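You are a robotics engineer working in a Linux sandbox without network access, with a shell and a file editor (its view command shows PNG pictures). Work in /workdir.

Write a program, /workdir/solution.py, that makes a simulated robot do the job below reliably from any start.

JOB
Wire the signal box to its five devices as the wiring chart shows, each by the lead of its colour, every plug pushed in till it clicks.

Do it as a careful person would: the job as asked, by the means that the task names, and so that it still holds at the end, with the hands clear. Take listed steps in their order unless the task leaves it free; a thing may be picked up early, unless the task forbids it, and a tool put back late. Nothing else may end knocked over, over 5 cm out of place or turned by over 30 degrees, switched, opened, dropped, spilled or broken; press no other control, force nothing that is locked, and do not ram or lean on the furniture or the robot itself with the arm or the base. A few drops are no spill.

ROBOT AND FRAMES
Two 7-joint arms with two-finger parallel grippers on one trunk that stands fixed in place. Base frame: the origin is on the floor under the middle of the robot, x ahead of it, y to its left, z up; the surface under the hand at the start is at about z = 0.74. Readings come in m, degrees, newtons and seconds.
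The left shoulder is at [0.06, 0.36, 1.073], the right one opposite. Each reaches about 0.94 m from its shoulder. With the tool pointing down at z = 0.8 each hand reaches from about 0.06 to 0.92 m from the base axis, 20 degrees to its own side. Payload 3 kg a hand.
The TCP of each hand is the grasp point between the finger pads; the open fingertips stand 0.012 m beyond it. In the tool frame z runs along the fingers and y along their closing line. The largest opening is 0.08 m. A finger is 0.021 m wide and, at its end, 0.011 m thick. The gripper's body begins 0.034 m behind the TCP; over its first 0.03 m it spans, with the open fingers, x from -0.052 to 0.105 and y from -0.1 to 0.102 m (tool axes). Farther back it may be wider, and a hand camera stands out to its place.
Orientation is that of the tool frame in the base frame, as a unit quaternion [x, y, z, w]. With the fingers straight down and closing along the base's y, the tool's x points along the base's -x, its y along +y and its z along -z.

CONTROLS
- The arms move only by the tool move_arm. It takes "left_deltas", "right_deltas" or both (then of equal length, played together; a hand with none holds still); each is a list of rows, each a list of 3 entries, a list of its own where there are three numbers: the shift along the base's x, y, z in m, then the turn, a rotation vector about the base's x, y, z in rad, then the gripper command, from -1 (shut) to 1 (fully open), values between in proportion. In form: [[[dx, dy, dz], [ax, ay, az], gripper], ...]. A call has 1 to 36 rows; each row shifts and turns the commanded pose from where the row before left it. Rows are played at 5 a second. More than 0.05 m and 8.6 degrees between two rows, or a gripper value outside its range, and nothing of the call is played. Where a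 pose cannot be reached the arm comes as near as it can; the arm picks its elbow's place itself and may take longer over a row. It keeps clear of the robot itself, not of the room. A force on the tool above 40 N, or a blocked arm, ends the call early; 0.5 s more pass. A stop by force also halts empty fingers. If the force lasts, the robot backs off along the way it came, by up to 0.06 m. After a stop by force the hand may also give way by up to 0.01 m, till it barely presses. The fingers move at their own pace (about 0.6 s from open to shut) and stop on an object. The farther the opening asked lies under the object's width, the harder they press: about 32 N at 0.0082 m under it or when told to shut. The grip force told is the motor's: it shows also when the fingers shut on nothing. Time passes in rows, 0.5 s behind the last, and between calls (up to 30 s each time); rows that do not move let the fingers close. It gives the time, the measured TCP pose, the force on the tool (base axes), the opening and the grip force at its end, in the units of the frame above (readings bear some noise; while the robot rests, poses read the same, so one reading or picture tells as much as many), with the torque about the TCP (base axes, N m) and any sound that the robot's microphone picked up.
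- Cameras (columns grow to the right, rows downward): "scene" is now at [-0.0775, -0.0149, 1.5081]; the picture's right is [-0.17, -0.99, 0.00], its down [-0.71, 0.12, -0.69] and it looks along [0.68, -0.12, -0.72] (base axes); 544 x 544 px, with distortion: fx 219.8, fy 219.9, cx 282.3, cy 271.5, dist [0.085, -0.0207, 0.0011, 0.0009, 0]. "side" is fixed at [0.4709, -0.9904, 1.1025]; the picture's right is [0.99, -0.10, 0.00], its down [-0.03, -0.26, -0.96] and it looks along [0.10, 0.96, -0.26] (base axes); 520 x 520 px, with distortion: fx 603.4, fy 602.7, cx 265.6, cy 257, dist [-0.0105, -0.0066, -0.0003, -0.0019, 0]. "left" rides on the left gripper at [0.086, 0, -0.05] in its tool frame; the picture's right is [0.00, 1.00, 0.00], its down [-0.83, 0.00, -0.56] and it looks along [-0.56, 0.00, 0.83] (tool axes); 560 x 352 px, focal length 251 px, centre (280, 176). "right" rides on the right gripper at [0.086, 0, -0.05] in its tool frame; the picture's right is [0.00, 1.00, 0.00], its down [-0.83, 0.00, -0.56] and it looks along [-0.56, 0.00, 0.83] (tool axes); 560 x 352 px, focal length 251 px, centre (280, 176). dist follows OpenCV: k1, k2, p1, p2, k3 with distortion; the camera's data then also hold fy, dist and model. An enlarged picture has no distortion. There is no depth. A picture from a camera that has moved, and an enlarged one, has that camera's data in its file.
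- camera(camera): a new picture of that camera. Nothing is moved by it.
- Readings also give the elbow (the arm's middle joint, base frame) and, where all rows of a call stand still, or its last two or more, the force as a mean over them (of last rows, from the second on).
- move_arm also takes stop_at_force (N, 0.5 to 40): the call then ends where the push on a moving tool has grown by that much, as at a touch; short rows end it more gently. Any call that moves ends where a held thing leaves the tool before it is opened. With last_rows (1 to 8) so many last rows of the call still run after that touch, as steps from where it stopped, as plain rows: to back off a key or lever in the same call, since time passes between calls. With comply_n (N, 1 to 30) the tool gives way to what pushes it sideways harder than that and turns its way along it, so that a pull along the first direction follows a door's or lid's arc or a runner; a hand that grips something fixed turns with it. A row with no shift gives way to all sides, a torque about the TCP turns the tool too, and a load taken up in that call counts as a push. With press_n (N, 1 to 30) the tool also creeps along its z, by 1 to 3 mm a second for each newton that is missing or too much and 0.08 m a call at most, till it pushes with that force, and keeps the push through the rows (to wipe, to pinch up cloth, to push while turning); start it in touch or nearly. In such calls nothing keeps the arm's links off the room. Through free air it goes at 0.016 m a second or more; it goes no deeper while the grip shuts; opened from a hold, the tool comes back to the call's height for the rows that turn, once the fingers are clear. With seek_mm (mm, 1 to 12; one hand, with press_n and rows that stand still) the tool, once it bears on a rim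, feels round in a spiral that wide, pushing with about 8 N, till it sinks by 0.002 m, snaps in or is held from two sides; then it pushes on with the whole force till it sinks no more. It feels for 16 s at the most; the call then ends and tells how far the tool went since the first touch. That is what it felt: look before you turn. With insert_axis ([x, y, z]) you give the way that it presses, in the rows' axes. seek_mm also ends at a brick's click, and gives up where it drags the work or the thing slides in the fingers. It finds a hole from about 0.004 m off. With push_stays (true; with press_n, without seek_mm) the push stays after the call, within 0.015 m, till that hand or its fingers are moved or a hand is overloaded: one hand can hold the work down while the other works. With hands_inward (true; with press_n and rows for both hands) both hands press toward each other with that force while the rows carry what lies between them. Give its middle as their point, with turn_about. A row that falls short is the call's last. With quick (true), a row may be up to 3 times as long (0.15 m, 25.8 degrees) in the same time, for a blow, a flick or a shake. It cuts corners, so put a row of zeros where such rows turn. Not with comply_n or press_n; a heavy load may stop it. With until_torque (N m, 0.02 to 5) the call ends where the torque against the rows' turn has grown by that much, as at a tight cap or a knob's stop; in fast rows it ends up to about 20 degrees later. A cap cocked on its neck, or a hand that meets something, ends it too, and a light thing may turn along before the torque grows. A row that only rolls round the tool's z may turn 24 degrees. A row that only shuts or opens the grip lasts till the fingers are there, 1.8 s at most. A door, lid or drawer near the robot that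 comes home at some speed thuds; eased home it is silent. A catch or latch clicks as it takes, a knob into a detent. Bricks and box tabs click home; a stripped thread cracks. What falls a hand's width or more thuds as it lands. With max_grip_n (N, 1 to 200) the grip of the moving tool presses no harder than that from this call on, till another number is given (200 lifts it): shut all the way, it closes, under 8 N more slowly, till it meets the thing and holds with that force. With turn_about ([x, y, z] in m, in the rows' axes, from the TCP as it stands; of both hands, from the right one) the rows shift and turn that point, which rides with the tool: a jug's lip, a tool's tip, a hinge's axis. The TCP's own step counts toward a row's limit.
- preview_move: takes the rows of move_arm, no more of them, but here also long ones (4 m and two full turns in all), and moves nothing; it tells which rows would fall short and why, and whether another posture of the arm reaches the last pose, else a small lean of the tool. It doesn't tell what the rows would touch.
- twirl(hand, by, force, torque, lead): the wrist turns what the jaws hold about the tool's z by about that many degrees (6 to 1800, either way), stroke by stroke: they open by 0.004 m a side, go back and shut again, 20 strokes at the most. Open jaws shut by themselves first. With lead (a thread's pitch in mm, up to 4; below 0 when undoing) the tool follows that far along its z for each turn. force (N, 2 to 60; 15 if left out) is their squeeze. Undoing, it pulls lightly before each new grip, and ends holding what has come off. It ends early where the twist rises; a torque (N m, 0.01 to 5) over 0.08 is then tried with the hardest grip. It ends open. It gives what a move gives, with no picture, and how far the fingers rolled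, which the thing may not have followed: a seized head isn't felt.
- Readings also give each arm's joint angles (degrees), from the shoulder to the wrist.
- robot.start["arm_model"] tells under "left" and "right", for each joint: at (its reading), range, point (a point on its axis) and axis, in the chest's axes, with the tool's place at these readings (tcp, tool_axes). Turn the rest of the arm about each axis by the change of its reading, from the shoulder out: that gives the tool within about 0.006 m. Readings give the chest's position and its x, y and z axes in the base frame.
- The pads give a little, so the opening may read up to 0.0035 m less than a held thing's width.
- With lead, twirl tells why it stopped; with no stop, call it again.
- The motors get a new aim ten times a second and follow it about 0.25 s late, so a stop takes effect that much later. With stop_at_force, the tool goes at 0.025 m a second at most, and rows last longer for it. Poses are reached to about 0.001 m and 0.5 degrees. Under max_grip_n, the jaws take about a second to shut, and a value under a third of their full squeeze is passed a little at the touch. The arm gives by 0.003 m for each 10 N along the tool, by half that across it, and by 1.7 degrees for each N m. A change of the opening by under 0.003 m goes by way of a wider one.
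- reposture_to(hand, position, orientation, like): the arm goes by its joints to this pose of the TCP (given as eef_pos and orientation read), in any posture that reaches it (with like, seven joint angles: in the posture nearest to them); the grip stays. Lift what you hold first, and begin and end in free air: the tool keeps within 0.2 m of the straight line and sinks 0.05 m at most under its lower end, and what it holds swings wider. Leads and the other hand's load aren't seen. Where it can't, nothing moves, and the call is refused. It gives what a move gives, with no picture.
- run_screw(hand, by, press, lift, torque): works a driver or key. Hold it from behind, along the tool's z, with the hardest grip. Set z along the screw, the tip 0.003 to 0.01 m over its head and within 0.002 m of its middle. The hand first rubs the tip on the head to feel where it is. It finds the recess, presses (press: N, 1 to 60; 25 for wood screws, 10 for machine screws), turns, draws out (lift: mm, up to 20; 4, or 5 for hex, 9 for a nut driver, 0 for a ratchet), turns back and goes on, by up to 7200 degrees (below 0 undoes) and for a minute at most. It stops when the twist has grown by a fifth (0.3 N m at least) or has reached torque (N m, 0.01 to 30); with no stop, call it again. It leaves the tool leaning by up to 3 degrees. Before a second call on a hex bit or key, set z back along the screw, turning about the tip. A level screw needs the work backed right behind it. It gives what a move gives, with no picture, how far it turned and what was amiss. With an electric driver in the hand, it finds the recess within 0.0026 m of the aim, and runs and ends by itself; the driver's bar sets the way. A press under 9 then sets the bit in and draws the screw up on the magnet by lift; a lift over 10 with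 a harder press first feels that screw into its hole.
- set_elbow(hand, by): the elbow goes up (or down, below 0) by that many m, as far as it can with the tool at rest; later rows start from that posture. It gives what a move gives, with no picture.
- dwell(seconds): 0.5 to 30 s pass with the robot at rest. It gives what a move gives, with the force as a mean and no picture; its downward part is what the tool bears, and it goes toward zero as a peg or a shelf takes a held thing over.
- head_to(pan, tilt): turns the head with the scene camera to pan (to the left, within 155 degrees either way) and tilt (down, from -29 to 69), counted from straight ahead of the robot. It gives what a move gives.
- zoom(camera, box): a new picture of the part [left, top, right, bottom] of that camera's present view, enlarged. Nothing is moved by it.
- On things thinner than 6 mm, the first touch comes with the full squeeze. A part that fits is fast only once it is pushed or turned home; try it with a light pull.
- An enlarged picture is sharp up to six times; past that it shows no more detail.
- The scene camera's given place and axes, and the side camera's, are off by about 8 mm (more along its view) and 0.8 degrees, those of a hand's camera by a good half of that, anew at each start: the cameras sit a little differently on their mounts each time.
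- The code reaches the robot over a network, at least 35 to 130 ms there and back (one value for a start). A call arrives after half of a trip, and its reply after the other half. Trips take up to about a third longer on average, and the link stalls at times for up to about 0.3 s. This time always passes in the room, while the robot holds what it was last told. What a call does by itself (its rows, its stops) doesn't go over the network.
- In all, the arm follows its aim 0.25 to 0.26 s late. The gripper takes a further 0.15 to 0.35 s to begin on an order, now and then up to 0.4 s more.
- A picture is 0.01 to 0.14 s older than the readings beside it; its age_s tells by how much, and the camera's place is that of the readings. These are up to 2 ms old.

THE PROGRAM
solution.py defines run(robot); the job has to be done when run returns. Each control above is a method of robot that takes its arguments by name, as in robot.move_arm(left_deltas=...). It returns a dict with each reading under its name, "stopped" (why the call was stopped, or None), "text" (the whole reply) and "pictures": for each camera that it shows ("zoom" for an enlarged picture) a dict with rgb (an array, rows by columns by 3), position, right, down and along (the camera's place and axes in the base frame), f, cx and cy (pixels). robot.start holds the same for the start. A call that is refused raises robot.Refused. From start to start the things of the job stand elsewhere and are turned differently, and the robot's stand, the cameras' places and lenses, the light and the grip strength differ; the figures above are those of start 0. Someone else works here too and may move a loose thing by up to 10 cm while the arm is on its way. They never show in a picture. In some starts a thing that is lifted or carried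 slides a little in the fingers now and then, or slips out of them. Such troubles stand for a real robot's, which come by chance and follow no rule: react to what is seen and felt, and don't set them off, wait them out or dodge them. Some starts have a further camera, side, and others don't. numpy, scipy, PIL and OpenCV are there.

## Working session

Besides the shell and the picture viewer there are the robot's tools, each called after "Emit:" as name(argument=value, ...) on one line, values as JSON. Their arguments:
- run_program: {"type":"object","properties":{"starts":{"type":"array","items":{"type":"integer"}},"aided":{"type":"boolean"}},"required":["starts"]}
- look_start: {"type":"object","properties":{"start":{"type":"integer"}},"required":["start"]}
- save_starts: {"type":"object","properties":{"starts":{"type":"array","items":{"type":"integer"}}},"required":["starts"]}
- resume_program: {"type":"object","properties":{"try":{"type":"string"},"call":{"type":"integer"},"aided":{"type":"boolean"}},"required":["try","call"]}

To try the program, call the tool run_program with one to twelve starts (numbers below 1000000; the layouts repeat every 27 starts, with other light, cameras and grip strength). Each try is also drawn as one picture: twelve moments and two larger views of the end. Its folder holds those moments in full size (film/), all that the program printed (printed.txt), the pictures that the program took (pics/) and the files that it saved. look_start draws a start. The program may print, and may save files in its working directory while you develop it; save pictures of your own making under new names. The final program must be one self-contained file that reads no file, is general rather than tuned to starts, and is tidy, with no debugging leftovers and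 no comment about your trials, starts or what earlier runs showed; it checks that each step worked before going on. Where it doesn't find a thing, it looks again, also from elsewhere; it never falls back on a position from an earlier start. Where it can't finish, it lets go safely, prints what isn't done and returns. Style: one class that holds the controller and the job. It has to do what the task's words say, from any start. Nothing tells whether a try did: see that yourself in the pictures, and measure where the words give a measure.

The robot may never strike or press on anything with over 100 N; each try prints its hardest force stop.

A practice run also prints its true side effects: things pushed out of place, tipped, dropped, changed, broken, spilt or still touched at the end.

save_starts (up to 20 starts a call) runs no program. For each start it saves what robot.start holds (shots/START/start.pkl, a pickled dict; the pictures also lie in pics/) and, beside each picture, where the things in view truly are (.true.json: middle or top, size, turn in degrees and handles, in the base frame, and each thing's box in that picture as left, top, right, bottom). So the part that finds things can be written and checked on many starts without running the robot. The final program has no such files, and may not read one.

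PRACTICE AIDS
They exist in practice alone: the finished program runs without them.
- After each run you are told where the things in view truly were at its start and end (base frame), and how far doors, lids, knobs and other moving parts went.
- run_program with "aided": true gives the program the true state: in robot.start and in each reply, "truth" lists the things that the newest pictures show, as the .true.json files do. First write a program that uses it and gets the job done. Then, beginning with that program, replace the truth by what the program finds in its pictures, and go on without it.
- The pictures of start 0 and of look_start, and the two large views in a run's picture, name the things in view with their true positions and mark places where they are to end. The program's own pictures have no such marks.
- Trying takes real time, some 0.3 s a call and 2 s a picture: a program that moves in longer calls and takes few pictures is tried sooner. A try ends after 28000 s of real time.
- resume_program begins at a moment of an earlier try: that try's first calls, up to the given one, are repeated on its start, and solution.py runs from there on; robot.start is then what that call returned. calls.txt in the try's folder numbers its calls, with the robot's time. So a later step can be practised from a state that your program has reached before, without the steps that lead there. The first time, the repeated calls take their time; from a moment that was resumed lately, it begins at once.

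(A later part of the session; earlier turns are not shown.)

```bash
cd /workdir && cat src/d_fixture.py src/e_table.py
```

```text
    # ------------------------------------------------------- fixture and chart

    def set_frame(self, origin, yaw):
        """Move the bench frame to an origin and heading given in the present one."""
        self.origin = self.origin + self.axes @ origin
        self.axes = self.axes @ Rotation.from_euler("z", yaw).as_matrix()

    def find_box(self):
        """Set the bench frame roughly from the foot of the signal box's face."""
        xs, ys = np.arange(0.4, 1.0, 0.002), np.arange(-0.6, 0.6, 0.002)
        for x, y in ((0.56, 0.0), (0.64, -0.12), (0.48, 0.12)):
            self.look_from({hand: np.array([x, y + 0.19 * side, 0.36, 0, 0, -10]) for hand, side in SIDE.items()})
            feet = []
            for hand in SIDE:
                view = self.picture(hand)
                self.learn_wood(view)
                rgb, covered = self.unwarp(view, self.grid(xs, ys, 0.0))
                hues, _ = self.hues(rgb, hand)
                teal = covered & (self.likeness(hues, BOX_HUE) > 0.5) & (hues[..., 1] > 0.22)
                feet.append(self.box_foot(ndimage.binary_opening(teal, iterations=3), xs, ys))
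            feet = [foot for foot in feet if foot and abs(foot[2] - BOX_WIDTH) < 0.03]
            if feet:
                middle, yaw, _ = min(feet, key=lambda foot: abs(foot[2] - BOX_WIDTH))
                self.set_frame(middle, yaw)
                return
        raise CannotFinish("the signal box was not found")

    @staticmethod
    def box_foot(teal, xs, ys):
        """Middle, heading and length of the straight near edge of the largest teal patch."""
        labels, count = ndimage.label(teal)
        if not count:
            return None
        patch = labels == np.argmax(np.bincount(labels.ravel())[1:]) + 1
        columns = np.flatnonzero(patch.any(axis=0))
        x, y = xs[patch.argmax(axis=0)[columns]], ys[columns]
        votes = [(slope, np.sort(x - slope * y)[len(x) // 4]) for slope in np.arange(-0.35, 0.35, 0.01)]
        near = max((np.abs(x - slope * y - offset) < 0.004 for slope, offset in votes), key=np.sum)
        if near.sum() < 30:
            return None
        slope, offset = np.polyfit(y[near], x[near], 1)
        middle = (y[near].min() + y[near].max()) / 2
        return np.array([offset + slope * middle, middle, 0.0]), -math.atan(slope), np.ptp(y[near]) * math.hypot(1, slope)

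    def socket_marks(self, view, band):
        """The sockets in a picture, dark discs in bright rings: (y, on the box, pixel) of each, left to right."""
        cell = 0.0004
        ys, zs = np.arange(-0.5, 0.5, cell), SOCKET_Z + np.arange(-band - 0.008, band + 0.008, cell)
        rgb, covered = self.unwarp(view, self.grid(0.0, ys, zs))
        level = np.log(rgb.astype(np.float32).mean(axis=-1) + 15)
        offsets = np.mgrid[-20:21, -20:21] * cell
        radius, angle = np.hypot(*offsets), np.arctan2(*offsets)
        ring = np.exp(-((radius - SOCKET_RADIUS - 0.0006) / 0.0005) ** 2)
        disc = np.exp(-((radius - SOCKET_RADIUS + 0.0008) / 0.0006) ** 2)
        response = cv2.filter2D(level, -1, ring / ring.sum() - disc / disc.sum())
        inside = ndimage.minimum_filter(covered, 41, mode="constant")
        peaks = (response == ndimage.maximum_filter(response, 41)) & (response > 0.2) & inside
        sector = ((angle + math.pi) * 4 / math.pi).astype(int).ravel() % 8
        hues, _ = self.hues(rgb, view["hand"])
        marks = []
        for i, j in zip(*np.nonzero(peaks)):
            patch = level[i - 20:i + 21, j - 20:j + 21]
            outer, inner = (np.bincount(sector, (weight * patch).ravel()) / np.bincount(sector, weight.ravel())
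                            for weight in (ring, disc))
            if (outer - inner).min() < 0.4 * response[i, j]:
                continue
            di, dj = ((a - c) / (2 * (a - 2 * b + c)) for a, b, c in (response[i - 1:i + 2, j], response[i, j - 1:j + 2]))
            point = [0.0, ys[i] + di * cell, zs[j] + dj * cell]
            on_box = np.median(hues[i - 20:i + 21, j - 20:j + 21, 0][radius > 0.008]) < 0.45 * BOX_HUE[0]
            marks.append((point[1], on_box, self.project(view, point)))
        return marks[::-1]

    def socket_views(self, hand, shift):
        """Pictures of the socket row from five attitudes; the first shows this side's devices."""
        side, views = SIDE[hand], []
        for y, radius, angles in ((0.25, 0.11, (0, 0, 33)), (0.08, 0.12, (-25, 0, 25)), (0.02, 0.1, (-10, 25, 38)),
                                  (0.02, 0.1, (-10, -25, 25)), (0.02, 0.1, (0, 0, 12))):
            target = [0.0, side * (y + shift), SOCKET_Z + 0.01]
            pose = self.viewpoint(target, 0.27 + shift, (side * angles[0], side * angles[1], angles[2]))
            self.travel({hand: pose})
            views.append(self.picture_of(hand, target, radius + shift))
        return views

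    def map_sockets(self):
        """Find the ten sockets, and with them the exact bench frame and both cameras' mounting errors."""
        views = []
        for shift in (0.0, 0.03):
            for hand in SIDE:
                views += self.socket_views(hand, shift)
            if self.fit_ports(views) and self.fit_socket_row(views):
                return views
        raise CannotFinish("five ports and five devices were not found")

    def fit_ports(self, views):
        """First adjustment, from the pictures that show all five ports."""
        sightings = []
        for view in views:
            ports = [mark for mark in self.socket_marks(view, 0.03) if mark[1]]
            if len(ports) == 5:
                sightings += [(number, y, pixel, view) for number, (y, _, pixel) in enumerate(ports)]
        if {sighting[3]["hand"] for sighting in sightings} != set(SIDE) or len(sightings) < 15:
            return False
        self.adjust(sightings)
        return True

    def fit_socket_row(self, views):
        """Second adjustment, from every socket in every picture."""
        marks = sorted(((*mark, view) for view in views for mark in self.socket_marks(view, 0.005)), key=lambda mark: -mark[0])
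        numbers = np.r_[0, np.cumsum(np.diff([mark[0] for mark in marks]) < -0.012)]
        if numbers[-1] != 9:
            return False
        ys = self.adjust([(number, y, pixel, view) for number, (y, _, pixel, view) in zip(numbers, marks)])
        on_box = np.bincount(numbers, [mark[1] for mark in marks]) > np.bincount(numbers) / 2
        if on_box.sum() != 5:
            return False
        middle = np.median(ys[on_box])
        self.set_frame([0.0, middle, 0.0], 0.0)
        self.ports, self.devices = list(ys[on_box] - middle), list(ys[~on_box] - middle)
        return True

    def adjust(self, sightings):
        """Fit the bench frame and the camera mounts to sightings (socket, rough y, pixel, picture); give each socket's y."""
        numbers = np.array([sighting[0] for sighting in sightings])
        views = {id(sighting[3]): sighting[3] for sighting in sightings}

        def misses(state):
            mounts, (face, slope, height) = dict(zip(SIDE, (state[:6], state[6:12]))), state[12:15]
            lenses = {key: self.lens(view, mounts[view["hand"]]) for key, view in views.items()}
            pixels = [self.project(view, [face + slope * y, y, height], lenses[id(view)]) - pixel
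                      for (_, _, pixel, view), y in zip(sightings, state[15:][numbers])]
            priors = np.r_[state[:12] / np.tile([0.005] * 3 + [0.01] * 3, 2),
                           (self.origin[2] + height - TABLE_Z - SOCKET_Z) / 0.001]
            return np.r_[np.ravel(pixels) / 0.5, priors]

        rough = np.bincount(numbers, [sighting[1] for sighting in sightings]) / np.bincount(numbers)
        start = np.r_[self.mount["left"], self.mount["right"], 0.0, 0.0, SOCKET_Z, rough]
        state = optimize.least_squares(misses, start, x_scale=0.001).x
        state = optimize.least_squares(misses, state, x_scale=0.001, loss="soft_l1").x
        self.mount = dict(zip(SIDE, (state[:6], state[6:12])))
        self.set_frame([state[12], 0.0, state[14] - SOCKET_Z], -math.atan(state[13]))
        return state[15:] * math.hypot(1, state[13])

    @staticmethod
    def word_shape(rgb):
        """The dark lettering on a light strip, cut to its outline and stretched to a fixed size."""
        grey = cv2.cvtColor(rgb, cv2.COLOR_RGB2GRAY).astype(np.float32)
        ink = np.clip(0.88 - grey / max(np.percentile(grey, 80), 1.0), 0, 1)
        if ink.max() < 0.1:
            return None
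        lines, _ = ndimage.label(ink.mean(axis=1) > 0.4 * ink.mean(axis=1).max())
        ink = ink[lines == np.argmax(np.bincount(lines)[1:]) + 1]
        columns = np.flatnonzero(ink.max(axis=0) > 0.3 * np.percentile(ink.max(axis=0), 90))
        shape = cv2.resize(ink[:, columns[0]:columns[-1] + 1], (160, 16), interpolation=cv2.INTER_AREA)
        shape = cv2.GaussianBlur(shape, (0, 0), 1.5)
        shape -= shape.mean()
        return shape / max(np.linalg.norm(shape), 1e-6)

    def label_shapes(self, y, views):
        """The word on a device's label, from each picture that faces it."""
        points = self.grid(0.0, y - np.linspace(-0.46, 0.46, 280) * DEVICE_WIDTH, np.arange(*LABEL_Z[::-1], -0.0002))
        shapes = []
        for view in views:
            rgb, covered = self.unwarp(view, points.swapaxes(0, 1))
            if covered.all() and abs(self.lens(view)[0][1] - y) < 0.2:
                shapes.append(self.word_shape(rgb))
        return [shape for shape in shapes if shape is not None]

    def chart_stripes(self, hues, shortest):
        """The two ends of each coloured stripe in an upright picture of the chart, from the top; None if one is missing."""
        stripes = {}
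        for colour in sorted(set(LEAD_HUES) - {"white"}):
            mask = self.likeness(hues, LEAD_HUES[colour]) > np.maximum(self.likeness(hues, BOX_HUE), 0.5)
            labels, count = ndimage.label(ndimage.binary_opening(mask, np.ones((2, 11))))
            patches = [np.nonzero(labels == label) for label in range(1, count + 1)]
            patches = [(v, u) for v, u in patches if np.ptp(u) > shortest and np.ptp(u) ** 2 > 6 * len(u)]
            if not patches:
                return None
            v, u = min(patches, key=lambda patch: patch[0].mean())
            stripes[colour] = [(end, np.polyval(np.polyfit(u, v, 1), end)) for end in (u.min(), u.max())]
        return dict(sorted(stripes.items(), key=lambda item: item[1][0][1]))

    def chart_picture(self, hand):
        """An enlarged picture of the chart's table, or None where the camera does not see it."""
        stripes = self.chart_stripes(self.hues(self.picture(hand)["rgb"][::-1, ::-1], hand)[0], 35)
        if not stripes:
            return None
        ends = np.array(list(stripes.values()))
        length = np.median(ends[:, 1, 0] - ends[:, 0, 0])
        size = np.array([PICTURE_W, PICTURE_H])
        half = size / 2 * np.clip(2.7 * length / PICTURE_W, 1 / 6, 0.95)
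        middle = np.clip(size - np.median(ends[:, 1], axis=0) + [0.2 * length, 0], half, size - half)
        return self.picture(hand, [int(round(edge)) for edge in (*(middle - half), *(middle + half))])

    def chart_rows(self, view):
        """The chart's five rows from the top, as (lead colour, shape of the device's name), or None."""
        rgb = np.ascontiguousarray(view["rgb"][::-1, ::-1])
        hues, _ = self.hues(rgb, view["hand"])
        stripes = self.chart_stripes(hues, 90)
        if not stripes:
            return None
        ends = np.array(list(stripes.values()), np.float32)
        gaps = np.diff(ends[..., 1].mean(axis=1))
        lines = np.r_[0, np.cumsum(np.round(gaps / max(gaps.min(), 1.0)))].astype(int)
        layout = cv2.findHomography(np.array([(end, line) for line in lines for end in (0, 1)], np.float32), ends.reshape(-1, 2))[0]
        if lines[-1] > 4 or layout is None:
            return None

        def cut(picture, across, down):
            points = np.stack(np.meshgrid(across, down), axis=-1).astype(np.float32)
            return cv2.remap(picture, cv2.perspectiveTransform(points, layout), None, cv2.INTER_CUBIC)

        teal = self.likeness(hues, BOX_HUE).astype(np.float32)
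        spare = [line for line in range(lines[-1] - 4, 5) if line not in lines]
        white = max(spare, key=lambda line: cut(teal, np.linspace(-0.25, -0.02, 20), line + np.linspace(-0.5, 0.1, 10)).mean())
        rows = sorted([*zip(lines, stripes), (white, "white")])
        return [(colour, self.word_shape(cut(rgb, np.linspace(1.02, 1.81, 320), line + np.linspace(-0.57, 0.16, 56))))
                for line, colour in rows]

    def read_chart(self, socket_views):
        """Give each lead its two sockets, matching the names on the chart with the devices' labels."""
        labels = [self.label_shapes(y, socket_views) for y in self.devices]
        for hand, y, pitch in (("right", 0.0, 25), ("right", -0.1, 18), ("left", 0.1, 18), ("left", 0.0, 30)):
            self.travel({hand: self.viewpoint([0.2, y, 0.17], 0.46, (0, 0, pitch))})
            view = self.chart_picture(hand)
            rows = view and self.chart_rows(view)
            if not rows or any(name is None for _, name in rows):
                continue
            match = np.array([[max((np.sum(name * shape) for shape in shapes), default=0.0) for shapes in labels] for _, name in rows])
            _, chosen = optimize.linear_sum_assignment(match, maximize=True)
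            if np.array_equal(chosen, match.argmax(axis=1)) and match.max(axis=1).min() > 0.55:
                self.wiring = {colour: [port, self.devices[device]] for (colour, _), port, device in zip(rows, self.ports, chosen)}
                return
        raise CannotFinish("the wiring chart could not be read")
    # ------------------------------------------------------- leads on the table

    def shades(self, view):
        """Soft masks of a picture: one for each lead's colour, and dark, grey and wood."""
        hues, brightness = self.hues(view["rgb"], view["hand"])
        shades = {colour: self.likeness(hues, hue) for colour, hue in LEAD_HUES.items()}
        strength = np.linalg.norm(hues, axis=-1)
        wood = np.clip((0.16 - strength) / 0.06, 0, 1)
        window = int(0.237 * view["f"])
        table = ndimage.uniform_filter(wood * brightness, window) + 0.01 * np.median(brightness)
        brightness = brightness * (ndimage.uniform_filter(wood, window) + 0.01) / table
        shades["dark"] = np.clip((0.56 - brightness) / 0.14, 0, 1) * np.clip((0.75 - strength) / 0.25, 0, 1)
        shades["grey"] = shades["white"] * np.clip((0.55 - strength) / 0.15, 0, 1) * (1 - shades["dark"])
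        shades["white"] = shades["grey"] * np.clip((brightness - 0.85) / 0.25, 0, 1)
        shades["blue"] *= np.clip((strength - 0.4) / 0.15, 0, 1)
        shades["wood"] = wood * (1 - shades["dark"]) * np.clip((1.55 - brightness) / 0.15, 0, 1)
        return shades

    def table_map(self, views):
        """The masks of the table from above, each cell from the camera that stands nearest over it."""
        points = self.grid(MAP_X, MAP_Y, 0.006)
        nearest = np.full(points.shape[:2], np.inf)
        table = {}
        for view in views:
            view["shades"] = self.shades(view)
            pixels = self.project(view, points).astype(np.float32)
            distance = np.linalg.norm(points - self.lens(view)[0], axis=-1)
            better = self.covers(pixels) & (distance < nearest)
            nearest[better] = distance[better]
            for name, shade in view["shades"].items():
                layer = table.setdefault(name, np.zeros(nearest.shape, np.float32))
                layer[better] = cv2.remap(shade.astype(np.float32), pixels, None, cv2.INTER_LINEAR)[better]
        bare = table["wood"] + self.other_leads(table, "white") > 0.4
        disc = cv2.getStructuringElement(cv2.MORPH_ELLIPSE, (29, 29))
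        table["clutter"] = cv2.morphologyEx((~bare).astype(np.float32), cv2.MORPH_OPEN, disc)
        return table

    @staticmethod
    def lookup(layer, points, order=1):
        """Values of a map's layer under points."""
        cells = (np.asarray(points)[..., :2] - [MAP_X[0], MAP_Y[0]]) / CELL
        return ndimage.map_coordinates(layer, np.moveaxis(cells, -1, 0), order=order, mode="nearest")

    @staticmethod
    def heading(yaw):
        return np.array([math.cos(math.radians(yaw)), math.sin(math.radians(yaw)), 0.0])

    @staticmethod
    def other_leads(shades, colour):
        return np.max([shades[other] for other in LEAD_HUES if other != colour], axis=0)

    def metal(self, shades):
        return np.clip(1 - shades["wood"] - shades["dark"] - self.other_leads(shades, "white"), 0, 1)

    def plug_guesses(self, table, colour):
        """Places [x, y, z, yaw, tilt] where the map shows a cable, boot, body and collar in a row, with their likeness."""
        hidden = 0.5 * self.other_leads(table, colour)
        own, covered = (ndimage.uniform_filter(layer * (1 - table["clutter"]), 13) for layer in (table[colour], hidden))
        on_table = (ndimage.uniform_filter(table["wood"], 81) > 0.2) & (MAP_X < -0.004)[:, None]
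        mass = (own + covered) * (own > 0.12) * on_table
        peaks = np.argwhere((mass == ndimage.maximum_filter(mass, 15)) & (mass > 0.5))
        seeds = []
        for cell in sorted(peaks, key=lambda cell: -mass[tuple(cell)]):
            seed = np.array([MAP_X[cell[0]], MAP_Y[cell[1]]])
            if len(seeds) < 60 and all(np.linalg.norm(seed - other) > 0.008 for other in seeds):
                seeds.append(seed)
        tests = ((np.maximum(table[colour], hidden), (-9, -4, 0, 4, 9), (-6, -2, 2, 6), 1.0),
                 (np.maximum(table["dark"], hidden), (-20, -17, -14), (-1.5, 1.5), 1.0),
                 (np.maximum(self.metal(table), hidden), (15, 18), (-5, 0, 5), 0.7),
                 (1 - table[colour], (-9, -3, 3, 9), (-14, 14), 0.5),
                 (ndimage.maximum_filter(np.maximum(table[colour], hidden), 7), (-29, -34, -39), (0,), 0.2))
        yaws = np.arange(0, 360, 6)
        ahead = np.array([self.heading(yaw)[:2] for yaw in yaws])
        shifts = self.grid(np.arange(-10, 11, 2), np.arange(-10, 11, 2), 0)[..., :2].reshape(-1, 1, 2) * 0.001
        guesses = []
        for seed in seeds:
            scores = []
            for layer, along, across, _ in tests:
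                spots = np.array([a * ahead + b * ahead[:, ::-1] * [-1, 1] for a in along for b in across]) * 0.001
                scores.append(self.lookup(layer, seed + shifts + spots[:, None]).mean(axis=0))
            total = np.average(scores, axis=0, weights=[test[3] for test in tests])
            shift, turn = np.unravel_index(total.argmax(), total.shape)
            if total[shift, turn] > 0.6 and min(score[shift, turn] for score in scores) > 0.2:
                guesses.append((total[shift, turn], np.array([*(seed + shifts[shift, 0]), PLUG_Z, yaws[turn], 0.0])))
        kept = []
        for score, guess in sorted(guesses, key=lambda item: -item[0]):
            if all(np.linalg.norm(guess[:2] - other[:2]) > 0.016 for _, other in kept):
                kept.append((score, guess))
        return kept

    def plug_axis(self, plug):
        tilt = math.radians(plug[4])
        return self.heading(plug[3]) * math.cos(tilt) + [0.0, 0.0, math.sin(tilt)]

    def plug_outlines(self, view, lens, plug):
        """The outline of each part of a plug in a picture, the farthest part first."""
        axis = self.plug_axis(plug)
        across = self.heading(plug[3] + 90)
        angles = np.linspace(0, 2 * math.pi, 20, endpoint=False)[:, None]
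        circle = np.cos(angles) * across + np.sin(angles) * np.cross(axis, across)
        station = (lens[0] - plug[:3]) @ axis
        outlines = []
        for name, (rear, front, rear_radius, front_radius) in sorted(
                PLUG_PARTS.items(), key=lambda part: -abs(np.clip(station, *part[1][:2]) - station)):
            rims = plug[:3] + np.r_[rear * axis + rear_radius * circle, front * axis + front_radius * circle]
            outlines.append((name, self.project(view, rims, lens)))
        return outlines

    def plug_scorer(self, view, colour, near):
        """A function that tells, up to 1, how well a plug close to the place `near` explains a picture."""
        lens, shades = self.lens(view), view["shades"]
        pixel = np.linalg.norm(near[:3] - lens[0]) / view["f"]
        scale, size = pixel / 0.0004, 260
        corner = self.project(view, near[:3]) - size / 2 / scale
        warp = np.array([[scale, 0, -scale * corner[0]], [0, scale, -scale * corner[1]]])
        hidden = 0.4 * self.other_leads(shades, colour)
        own, dark, metal = (np.maximum(shade, hidden) - 0.5 for shade in (shades[colour], shades["dark"], self.metal(shades)))
        evidence = {"cable": own, "boot": 2 * dark + 0.1, "body": own, "collar": 0.6 * metal, "pin": 0.4 * metal}
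        layers = np.array([np.zeros((size, size), np.float32)] + [
            cv2.warpAffine(evidence[name].astype(np.float32), warp, (size, size)) for name in PLUG_PARTS])
        best = np.array([0.0, 0.5, 1.1, 0.5, 0.3, 0.2])
        numbers = {name: number + 1 for number, name in enumerate(PLUG_PARTS)}

        def paint(plug):
            canvas = np.zeros((size, size), np.uint8)
            for name, outline in self.plug_outlines(view, lens, plug):
                hull = cv2.convexHull(np.round((outline - corner) * scale * 16).astype(np.int32))
                cv2.fillConvexPoly(canvas, hull, numbers[name], cv2.LINE_8, 4)
            cells = np.flatnonzero(canvas)
            return canvas.ravel()[cells], cells

        full = max(best[paint(near)[0]].sum(), 1.0)

        def score(plug):
            parts, cells = paint(plug)
            return layers.reshape(len(layers), -1)[parts, cells].sum() / full

        return score

    @staticmethod
    def climb(score, start, directions):
        """Pattern search along some directions, with steps that shrink."""
        best, value = start, score(start)
        for scale in (1.0, 0.5, 0.25, 0.12):
            for _ in range(8):
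                trials = [best + sign * scale * np.asarray(direction) for direction in directions for sign in (1, -1)]
                values = [score(trial) for trial in trials]
                if max(values) <= value:
                    break
                best, value = trials[int(np.argmax(values))], max(values)
        return best, value

    def fit_plug(self, views, colour, guess, lying=True):
        """The place [x, y, z, yaw, tilt] of a plug that best explains the pictures, and each picture's score."""
        scorers = [self.plug_scorer(view, colour, guess) for view in views]
        ahead, across = self.heading(guess[3]) * 0.002, self.heading(guess[3] + 90) * 0.002
        directions = [[*ahead, 0, 0], [*across, 0, 0], [0, 0, 0, 6, 0]]
        if not lying:
            rays = [guess[:3] - self.lens(view)[0] for view in views]
            directions += [[0, 0, 0, 0, 5]] + [[*(0.002 * ray / np.linalg.norm(ray)), 0, 0] for ray in rays]
        plug, _ = self.climb(lambda plug: sum(scorer(plug) for scorer in scorers), guess, directions)
        return plug, [scorer(plug) for scorer in scorers]

    def raised_plug(self, views, colour, places):
        """A plug's place with height and tilt, from two pictures in each of which it seems to lie at one of `places`."""
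        eyes = [self.lens(view)[0] for view in views]
        rays = [(place[:3] - eye) / np.linalg.norm(place[:3] - eye) for place, eye in zip(places, eyes)]
        across = [np.eye(3) - np.outer(ray, ray) for ray in rays]
        middle = np.linalg.solve(sum(across), sum(plane @ eye for plane, eye in zip(across, eyes)))
        plug, _ = self.fit_plug(views, colour, np.array([*middle, places[-1][3], 0.0]), lying=False)
        return np.array([*plug[:4], np.clip(plug[4], -15, 15)])
```

```bash
cd /workdir && cat src/f_survey.py src/g_plan.py
```

```text
    def survey(self, shift):
        """Look over the table: note which plugs sit in their sockets and where the free ones lie."""
        self.look_from({hand: np.array([shift[0] - 0.14, side * (shift[1] + 0.22) - 0.05, 0.31, 0, 0, -18])
                        for hand, side in SIDE.items()})
        self.views = [self.picture(hand, ABOVE_FINGERS) for hand in SIDE]
        self.table = self.table_map(self.views)
        sticking = {y: self.plug_in_socket(colour, y) for colour, sockets in self.wiring.items() for y in sockets
                    if self.covers(self.project(self.view_of(self.seat(y)), self.seat(y)[:3]), margin=12)}
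        found = self.lying_plugs(self.seated.union(y for y, plug in sticking.items() if plug is not None))
        self.free = []
        for colour in self.wiring:
            own = [(score, plug) for name, score, plug in found if name == colour]
            self.check_sockets(colour, sticking, sum(score > 0.3 for score, _ in own))
            plugs = [plug for _, plug in own[:len(self.open_sockets(colour))]]
            self.free += [(colour, plug) for plug in sorted(plugs, key=lambda plug: plug[1])]
        self.table["height"], self.table["hanging"] = self.height_map(), self.hanging_map()

    def view_of(self, point):
        """The picture of the last survey that was taken nearest to a point."""
        return min(self.views, key=lambda view: np.linalg.norm(self.lens(view)[0] - point[:3]))

    def open_sockets(self, colour):
        return sorted(y for y in self.wiring[colour] if y not in self.seated)

    def seat(self, y, out=0.0, yaw=0.0):
        """The place of a plug in the socket at y, by how far it stands out and is turned."""
        return np.array([*([0.0, y, SOCKET_Z] - (COLLAR_FACE + out) * self.heading(yaw)), yaw, 0.0])

    def plug_in_socket(self, colour, y):
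        """The place of the plug of this colour that the last survey shows in the socket at y, or None."""
        score = self.plug_scorer(self.view_of(self.seat(y)), colour, self.seat(y))
        plug = max((self.seat(y, out, yaw) for out in np.arange(-0.001, 0.0115, 0.001) for yaw in (-8, -4, 0, 4, 8)), key=score)
        return plug if score(plug) > 0.3 else None

    def lying_plugs(self, filled):
        """The plugs on the table, apart from those in the filled sockets, the surest first: (colour, score, place)."""
        candidates, found = [], []
        for colour in self.wiring:
            for likeness, guess in self.plug_guesses(self.table, colour)[:5]:
                view = self.view_of(guess)
                pixel = self.project(view, guess[:3])
                if all(np.linalg.norm(self.project(view, self.seat(y)[:3]) - pixel) > 14 for y in filled):
                    plug, (score,) = self.fit_plug([view], colour, guess)
                    candidates.append((likeness + score, colour, score, plug))
        for _, colour, score, plug in sorted(candidates, key=lambda candidate: -candidate[0]):
            if score > -0.16 and plug[0] < -0.004 and all(np.linalg.norm(plug[:2] - other[:2]) > 0.012 for _, _, other in found):
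                found.append((colour, score, plug))
        return found

    def check_sockets(self, colour, sticking, lying):
        """Correct the record of a lead's sockets where both their look and the number of plugs on the table speak against it."""
        for y in sticking.keys() & self.wiring[colour]:
            plug, expected = sticking[y], len(self.open_sockets(colour))
            if y in self.seated and plug is None and lying > expected:
                self.seated.remove(y)
            elif y not in self.seated and plug is not None and lying < expected:
                self.seated.add(y)
                self.doubtful.add(y)
            elif plug is None or plug[0] < -COLLAR_FACE - 0.0035:
                self.doubtful |= self.seated & {y}

    def footprint(self, plug, parts):
        """The map's cells under some parts of a plug."""
        canvas = np.zeros((len(MAP_X), len(MAP_Y)), np.uint8)
        ahead, across = self.heading(plug[3])[:2], self.heading(plug[3] + 90)[:2]
        for rear, front, rear_radius, front_radius in (PLUG_PARTS[part] for part in parts):
            corners = plug[:2] + np.array([rear * ahead + rear_radius * across, front * ahead + front_radius * across,
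                                           front * ahead - front_radius * across, rear * ahead - rear_radius * across])
            cv2.fillConvexPoly(canvas, np.round((corners - [MAP_X[0], MAP_Y[0]]) / CELL).astype(np.int32)[:, ::-1], 1)
        return canvas

    def height_map(self):
        """How high things stand on each cell of the table, with a margin round them."""
        leads = np.array([self.table[colour] * (1 - self.table["clutter"]) > 0.6 for colour in LEAD_HUES])
        bodies = ndimage.binary_opening(leads[[colour != "white" for colour in LEAD_HUES]], np.ones((1, 11, 11)))
        height = np.maximum(leads.any(axis=0) * CABLE_HEIGHT, bodies.any(axis=0) * PLUG_HEIGHT)
        for _, plug in self.free:
            height = np.maximum(height, self.footprint(plug, ("boot", "body", "collar", "pin")) * PLUG_HEIGHT)
        blocks = [(-0.085, y, 0.018, SOCKET_Z + 0.005) for y in self.seated]
        blocks += [(-0.045, y, 0.022, SOCKET_Z + 0.012) for y in self.seated]
        blocks += [(0.0, y, DEVICE_WIDTH + 0.004, DEVICE_HEIGHT) for y in self.devices]
        blocks += [(TOP_SET_BACK, y, DEVICE_WIDTH, DEVICE_TOP) for y in self.devices]
        blocks += [(0.0, 0.0, BOX_WIDTH + 0.004, BOX_HEIGHT)]
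        for front, middle, width, top in blocks:
            height = np.maximum(height, top * np.outer(MAP_X > front - CELL, np.abs(MAP_Y - middle) < width / 2))
        return ndimage.maximum_filter(height, 3).astype(np.float32)

    def hanging_map(self):
        """Where cables are so near to their seated plugs that they do not yet lie on the table."""
        hanging = np.zeros((len(MAP_X), len(MAP_Y)), np.float32)
        for colour, sockets in self.wiring.items():
            for y in self.seated.intersection(sockets):
                hanging = np.maximum(hanging, self.table[colour] * (np.hypot(MAP_X[:, None], MAP_Y - y) < 0.17))
        return ndimage.minimum_filter(hanging, 2)

    # ---------------------------------------------------------------- planning

    @staticmethod
    @functools.lru_cache(maxsize=None)
    def hand_points(opening):
        """Points that fill the hand, in the tool frame."""
        def fill(box, step):
            ticks = [np.linspace(low, high, math.ceil((high - low) / step) + 1) for low, high in box]
            return np.stack(np.meshgrid(*ticks), axis=-1).reshape(-1, 3)

        finger = np.vstack([fill(box, 0.004) for box in FINGER_BOXES]) + [0.0, opening / 2, 0.0]
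        return np.vstack([finger, finger * [1, -1, 1], *(fill(box, 0.007) for box in HAND_BOXES)])

    @staticmethod
    def touch_height(pitch):
        """The TCP's height when the fingertips rest on the table."""
        return 0.012 * math.cos(math.radians(pitch)) + 0.0105 * abs(math.sin(math.radians(pitch)))

    def obstruction(self, pose, opening, low=CABLE_HEIGHT):
        """How far above a pose the low things, and the things higher than they, would stop a hand that comes down."""
        points = pose[:3] + self.hand_points(round(opening, 3)) @ self.attitude(pose).T
        heights = self.lookup(self.table["height"], points, order=0)
        overlap, tall = heights - points[:, 2], heights > low + 0.001
        return overlap[~tall].max(initial=0.0), overlap[tall].max(initial=0.0)

    def is_free(self, shift):
        """Whether a shift's stroke keeps the hand off the fixture and the seated plugs."""
        poses = [shift.pose + [*(share * shift.stroke), 0, 0, 0] for share in np.linspace(0.2, 1, 5)]
        return not any(self.obstruction(pose, shift.opening, low=PLUG_HEIGHT)[1] for pose in poses)

    def wrist_allows(self, hand, pose):
        """A first guess at whether the wrist can turn this far."""
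        x, y, _ = self.origin + self.axes @ pose[:3]
        return math.degrees(math.atan2(y - 0.36 * SIDE[hand], x - 0.06)) - pose[3] < WRIST_STOP + 10

    def grasp_pose(self, plug, skew):
        """The pose that takes a plug from behind, the hand turned by `skew` against its axis."""
        x, y, _ = plug[:3] + GRASP_STATION * self.heading(plug[3])
        return np.array([x, y, self.touch_height(GRASP_PITCH), self.wrist_yaw(plug[3] + skew), 0.0, GRASP_PITCH])

    def doubt(self, pose):
        """A cost for trying again what has been tried at this place without success."""
        near = [other for other in self.setbacks if np.linalg.norm(other[:2] - pose[:2]) < 0.015]
        return sum(2.0 if abs(other[3] - pose[3]) < 15 else 0.8 for other in near)

    def between_pads(self, layer, pose, opening):
        """Values of a map's layer between the fingertips."""
        gap = self.grid(np.linspace(-0.008, 0.012, 7), np.linspace(-0.5, 0.5, 15) * opening, 0.0)
        return self.lookup(layer, pose[:3] + gap @ Rotation.from_euler("z", pose[3], degrees=True).as_matrix().T)

    def without_plug(self, plug):
        """The map of heights with one plug left out."""
        return self.table["height"] * (1 - ndimage.maximum_filter(self.footprint(plug, PLUG_PARTS), 7))

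    def grasps(self, colour, plug, attempts=0):
        """Ways to take a plug, the best first; the more attempts have failed, the poorer the ways that count.

        Beside a cable on the table the fingertips stay above it; one that hangs there or lies on the plug would be caught.
        """
        others, ways = self.without_plug(plug), []
        covered = self.other_leads(self.table, colour)[self.footprint(plug, ("body",)) > 0].mean() > 0.12
        for skew in (0, -12, 12, -24, 24, -35, 35):
            pose, slant = self.grasp_pose(plug, skew), math.radians(abs(skew))
            least = (PLUG_HEIGHT + 0.021 * math.sin(slant)) / math.cos(slant)
            options = []
            for opening, cost in ((least + 0.009, 0.15), (least + 0.016, 0.0), (least + 0.026, 0.1)):
                cable, blocked = self.obstruction(pose, opening)
                between = self.between_pads(others, pose, opening)
                if not blocked and between.max() < CABLE_HEIGHT + 0.002:
                    crowded = bool(cable > 0.002 or np.mean(between > 0.002) > 0.04)
                    caught = covered or self.between_pads(self.table["hanging"], pose, opening + 0.006).max() > 0.6
                    cost += (skew / 30) ** 2 + 0.8 * crowded + 2.8 * caught + self.doubt(pose)
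                    cost += self.between_pads(self.table["clutter"], pose, opening + 0.03).max()
                    options.append(Grasp(cost, skew, opening, CABLE_HEIGHT * crowded))
            ways += sorted(options)[:1]
        return sorted(way for way in ways if way.cost < 2.7 + 0.3 * attempts)

    def socket_pose(self, y, held, gap):
        """The pose that holds a plug level before the socket at y, its tip this far from the face."""
        tip, axis = held
        pose = np.array([0.0, 0.0, 0.0, 0.0, 0.0, math.degrees(math.atan2(axis[2], -axis[0]))])
        pose[:3] = [-gap, y, SOCKET_Z] - self.attitude(pose) @ tip
        return pose

    def hold(self, pose, plug):
        """A plug's tip and axis in the frame of a tool that has shut on it at this pose."""
        tool = self.attitude(pose)
        middle, axis = (plug[:3] - pose[:3]) @ tool * [1, 0, 1], self.plug_axis([*plug[:3], pose[3], plug[4]]) @ tool
        return middle + PIN_TIP * axis, axis

    def carry_path(self, start, goal):
        """From a grasp to above a goal, low over the leads and turning well clear of the devices."""
        raised = self.changed(start, z=CARRY_Z)
        return [raised, self.changed(raised, x=min(start[0], CARRY_X)),
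                self.changed(goal, x=min(goal[0], CARRY_X), z=CARRY_Z), self.changed(goal, z=CARRY_Z)]

    def hands_for(self, *poses):
        """The hands whose wrist may allow these poses, the nearer first."""
        y = (self.origin + self.axes @ np.mean(poses, axis=0)[:3])[1]
        hands = sorted(SIDE, key=lambda hand: -SIDE[hand] * y)
        return [hand for hand in hands if all(self.wrist_allows(hand, pose) for pose in poses)]

    def can_carry(self, hand, start, goal):
        path = [self.changed(start, z=CLEAR_Z), start, *self.carry_path(start, goal), goal, self.changed(goal, z=0.11)]
        return self.reaches(hand, path)

    def clear_spot(self, y, yaw):
        """A pose near y for laying a plug down where the fingers can come at it again."""
        room = ndimage.distance_transform_edt(self.table["height"] < 0.002) * CELL
        spots = self.grid(np.arange(-0.22, -0.12, 0.005), y + np.arange(-0.05, 0.051, 0.005), 0.0).reshape(-1, 3)
        x, y, _ = spots[np.argmax(np.minimum(self.lookup(room, spots), 0.035) - 0.1 * np.abs(spots[:, 1] - y))]
        return np.array([x, y, self.touch_height(GRASP_PITCH), yaw, 0.0, GRASP_PITCH])

    def cable_points(self, colour):
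        """Points along a lead's cable, and the cable's heading at each."""
        mask = (self.table[colour] > 0.6) & (self.table["height"] < CABLE_HEIGHT + 0.002)
        points = np.argwhere(mask) * CELL + [MAP_X[0], MAP_Y[0]]
        found = []
        for point in points[::12]:
            near = points[np.linalg.norm(points - point, axis=1) < 0.011]
            if len(near) < 40:
                continue
            spread, axes = np.linalg.eigh(np.cov(near.T))
            middle = near.mean(axis=0)
            if spread[1] > 5 * spread[0] and all(np.linalg.norm(middle - other) > 0.008 for other, _ in found):
                found.append((middle, math.degrees(math.atan2(axes[1, 1], axes[0, 1]))))
        return found

    def loose_end(self, colour):
        """Where a lead's cable is seen farthest from its known plugs, as the place of a plug; None if it is not seen."""
        known = [plug for name, plug in self.free if name == colour] + [self.seat(y) for y in self.seated & set(self.wiring[colour])]
        ends = [np.array([*point, PLUG_Z, heading, 0.0]) for point, heading in self.cable_points(colour)]
        return max(ends, key=lambda end: sum(np.linalg.norm(end[:2] - plug[:2]) for plug in known or [np.zeros(2)]), default=None)

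    def strokes(self, colour, plug):
        """Straight moves that would bring a plug to a better place: (cost, direction in degrees, length)."""
        own = ndimage.maximum_filter(self.table[colour] > 0.3, 7)
        others = self.without_plug(plug)
        tall, low = (others > CABLE_HEIGHT + 0.001) | (self.table["clutter"] > 0.5), (others > 0) & ~own
        to_tall, to_low = (ndimage.distance_transform_edt(~things) * CELL for things in (tall, low))
        unease = (2.5 * np.clip((0.042 - to_tall) / 0.03, 0, 1) + 0.6 * np.clip(1 - to_low / 0.03, 0, 1)
                  + np.clip((MAP_X + 0.09) / 0.02, 0, None)[:, None])
        strokes = []
        for direction in range(0, 360, 30):
            for length in (0.035, 0.05, 0.065):
                way = plug[:3] + np.linspace(0.012, length, 16)[:, None] * self.heading(direction)
                swept = max(self.lookup(tall * 1.0, way).max(), 0.2 * self.lookup(low * 1.0, way).max())
                strokes.append((self.lookup(unease, way)[-1] + swept + 5 * length, direction, length))
        return sorted(strokes)

    def sweep_pose(self, point, radius, direction):
        """How to set the shut fingers down behind a point, to sweep it in a direction: (cost, pose), or None."""
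        yaw = (direction + 90) % 180 - 90
        lean = -1 if math.cos(math.radians(direction - yaw)) > 0 else 1
        ways = []
        for pitch, gap, cost in ((20, 0.014, 0.0), (20, 0.02, 0.05), (30, 0.014, 0.2), (20, 0.009, 0.2), (30, 0.008, 0.3),
                                 (30, 0.004, 0.5), (30, 0.002, 0.8)):
            x, y = point - (radius + gap) * self.heading(direction)[:2]
            pose = np.array([x, y, self.touch_height(pitch), yaw, 0.0, lean * pitch])
            cable, blocked = self.obstruction(pose, 0.0)
            if blocked < PLUG_HEIGHT and not self.obstruction(pose + [0, 0, PLUG_HEIGHT * (blocked > 0), 0, 0, 0], 0.0)[1]:
                ways.append((cost + 0.4 * (cable > 0.002) + 0.9 * (blocked > 0) + 1.0 * (blocked > 0 and x > -0.05), pose))
        return min(ways, key=lambda way: way[0], default=None)

    def pinch_pose(self, point, heading, foreign):
        """The pose that takes a cable alone between the fingertips, or None."""
        pose = np.array([*point, self.touch_height(0), (heading + 90) % 180 - 90, 0.0, 0.0])
        alone = self.between_pads(foreign, pose, PINCH_OPENING).mean() < 0.03
        return pose if alone and max(self.obstruction(pose, PINCH_OPENING)) < 0.002 else None

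    def shifts(self, colour, plug):
        """Ways to shift a plug that cannot be taken where it lies, the best first: by a sweep or by its cable."""
        strokes, ways = self.strokes(colour, plug), []
        foreign = ndimage.minimum_filter(self.other_leads(self.table, colour), 3)
        anchors = [(point, heading, CABLE_HEIGHT / 2) for point, heading in self.cable_points(colour)]
        anchors = sorted(anchors, key=lambda anchor: np.linalg.norm(anchor[0] - plug[:2]))[:20]
        for point, heading, radius in [(plug[:2] - 0.006 * self.heading(plug[3])[:2], plug[3], PLUG_HEIGHT / 2), *anchors]:
            distance = np.linalg.norm(point - plug[:2])
            pinch = self.pinch_pose(point, heading, foreign) if radius < CABLE_HEIGHT else None
            directions = set()
            for cost, direction, length in strokes:
                if direction in directions or len(directions) == 4:
                    continue
                directions.add(direction)
                cost += 8 * abs(distance - 0.04)
                stroke = self.heading(direction) * (length + 0.15 * distance)
                if pinch is not None:
                    pushing = max(self.heading(direction) @ self.heading(plug[3]), 0) * distance
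                    ways.append(Shift(cost + 10 * pushing + self.doubt(pinch), pinch, PINCH_OPENING, stroke))
                sweep = abs(math.sin(math.radians(direction - heading))) > 0.6 and self.sweep_pose(point, radius, direction)
                if sweep:
                    effort, pose = sweep
                    slack = np.linalg.norm(pose[:2] - point) - radius
                    swath = pose[:3] + np.linspace(0.004, slack + 0.03, 30)[:, None] * self.heading(direction)
                    effort += 0.2 + 0.9 * (self.lookup(foreign, swath).max() > 0.6) + self.doubt(pose)
                    ways.append(Shift(cost + effort, pose, 0.0, stroke + slack * self.heading(direction)))
        return sorted(ways, key=lambda way: way.cost)
```

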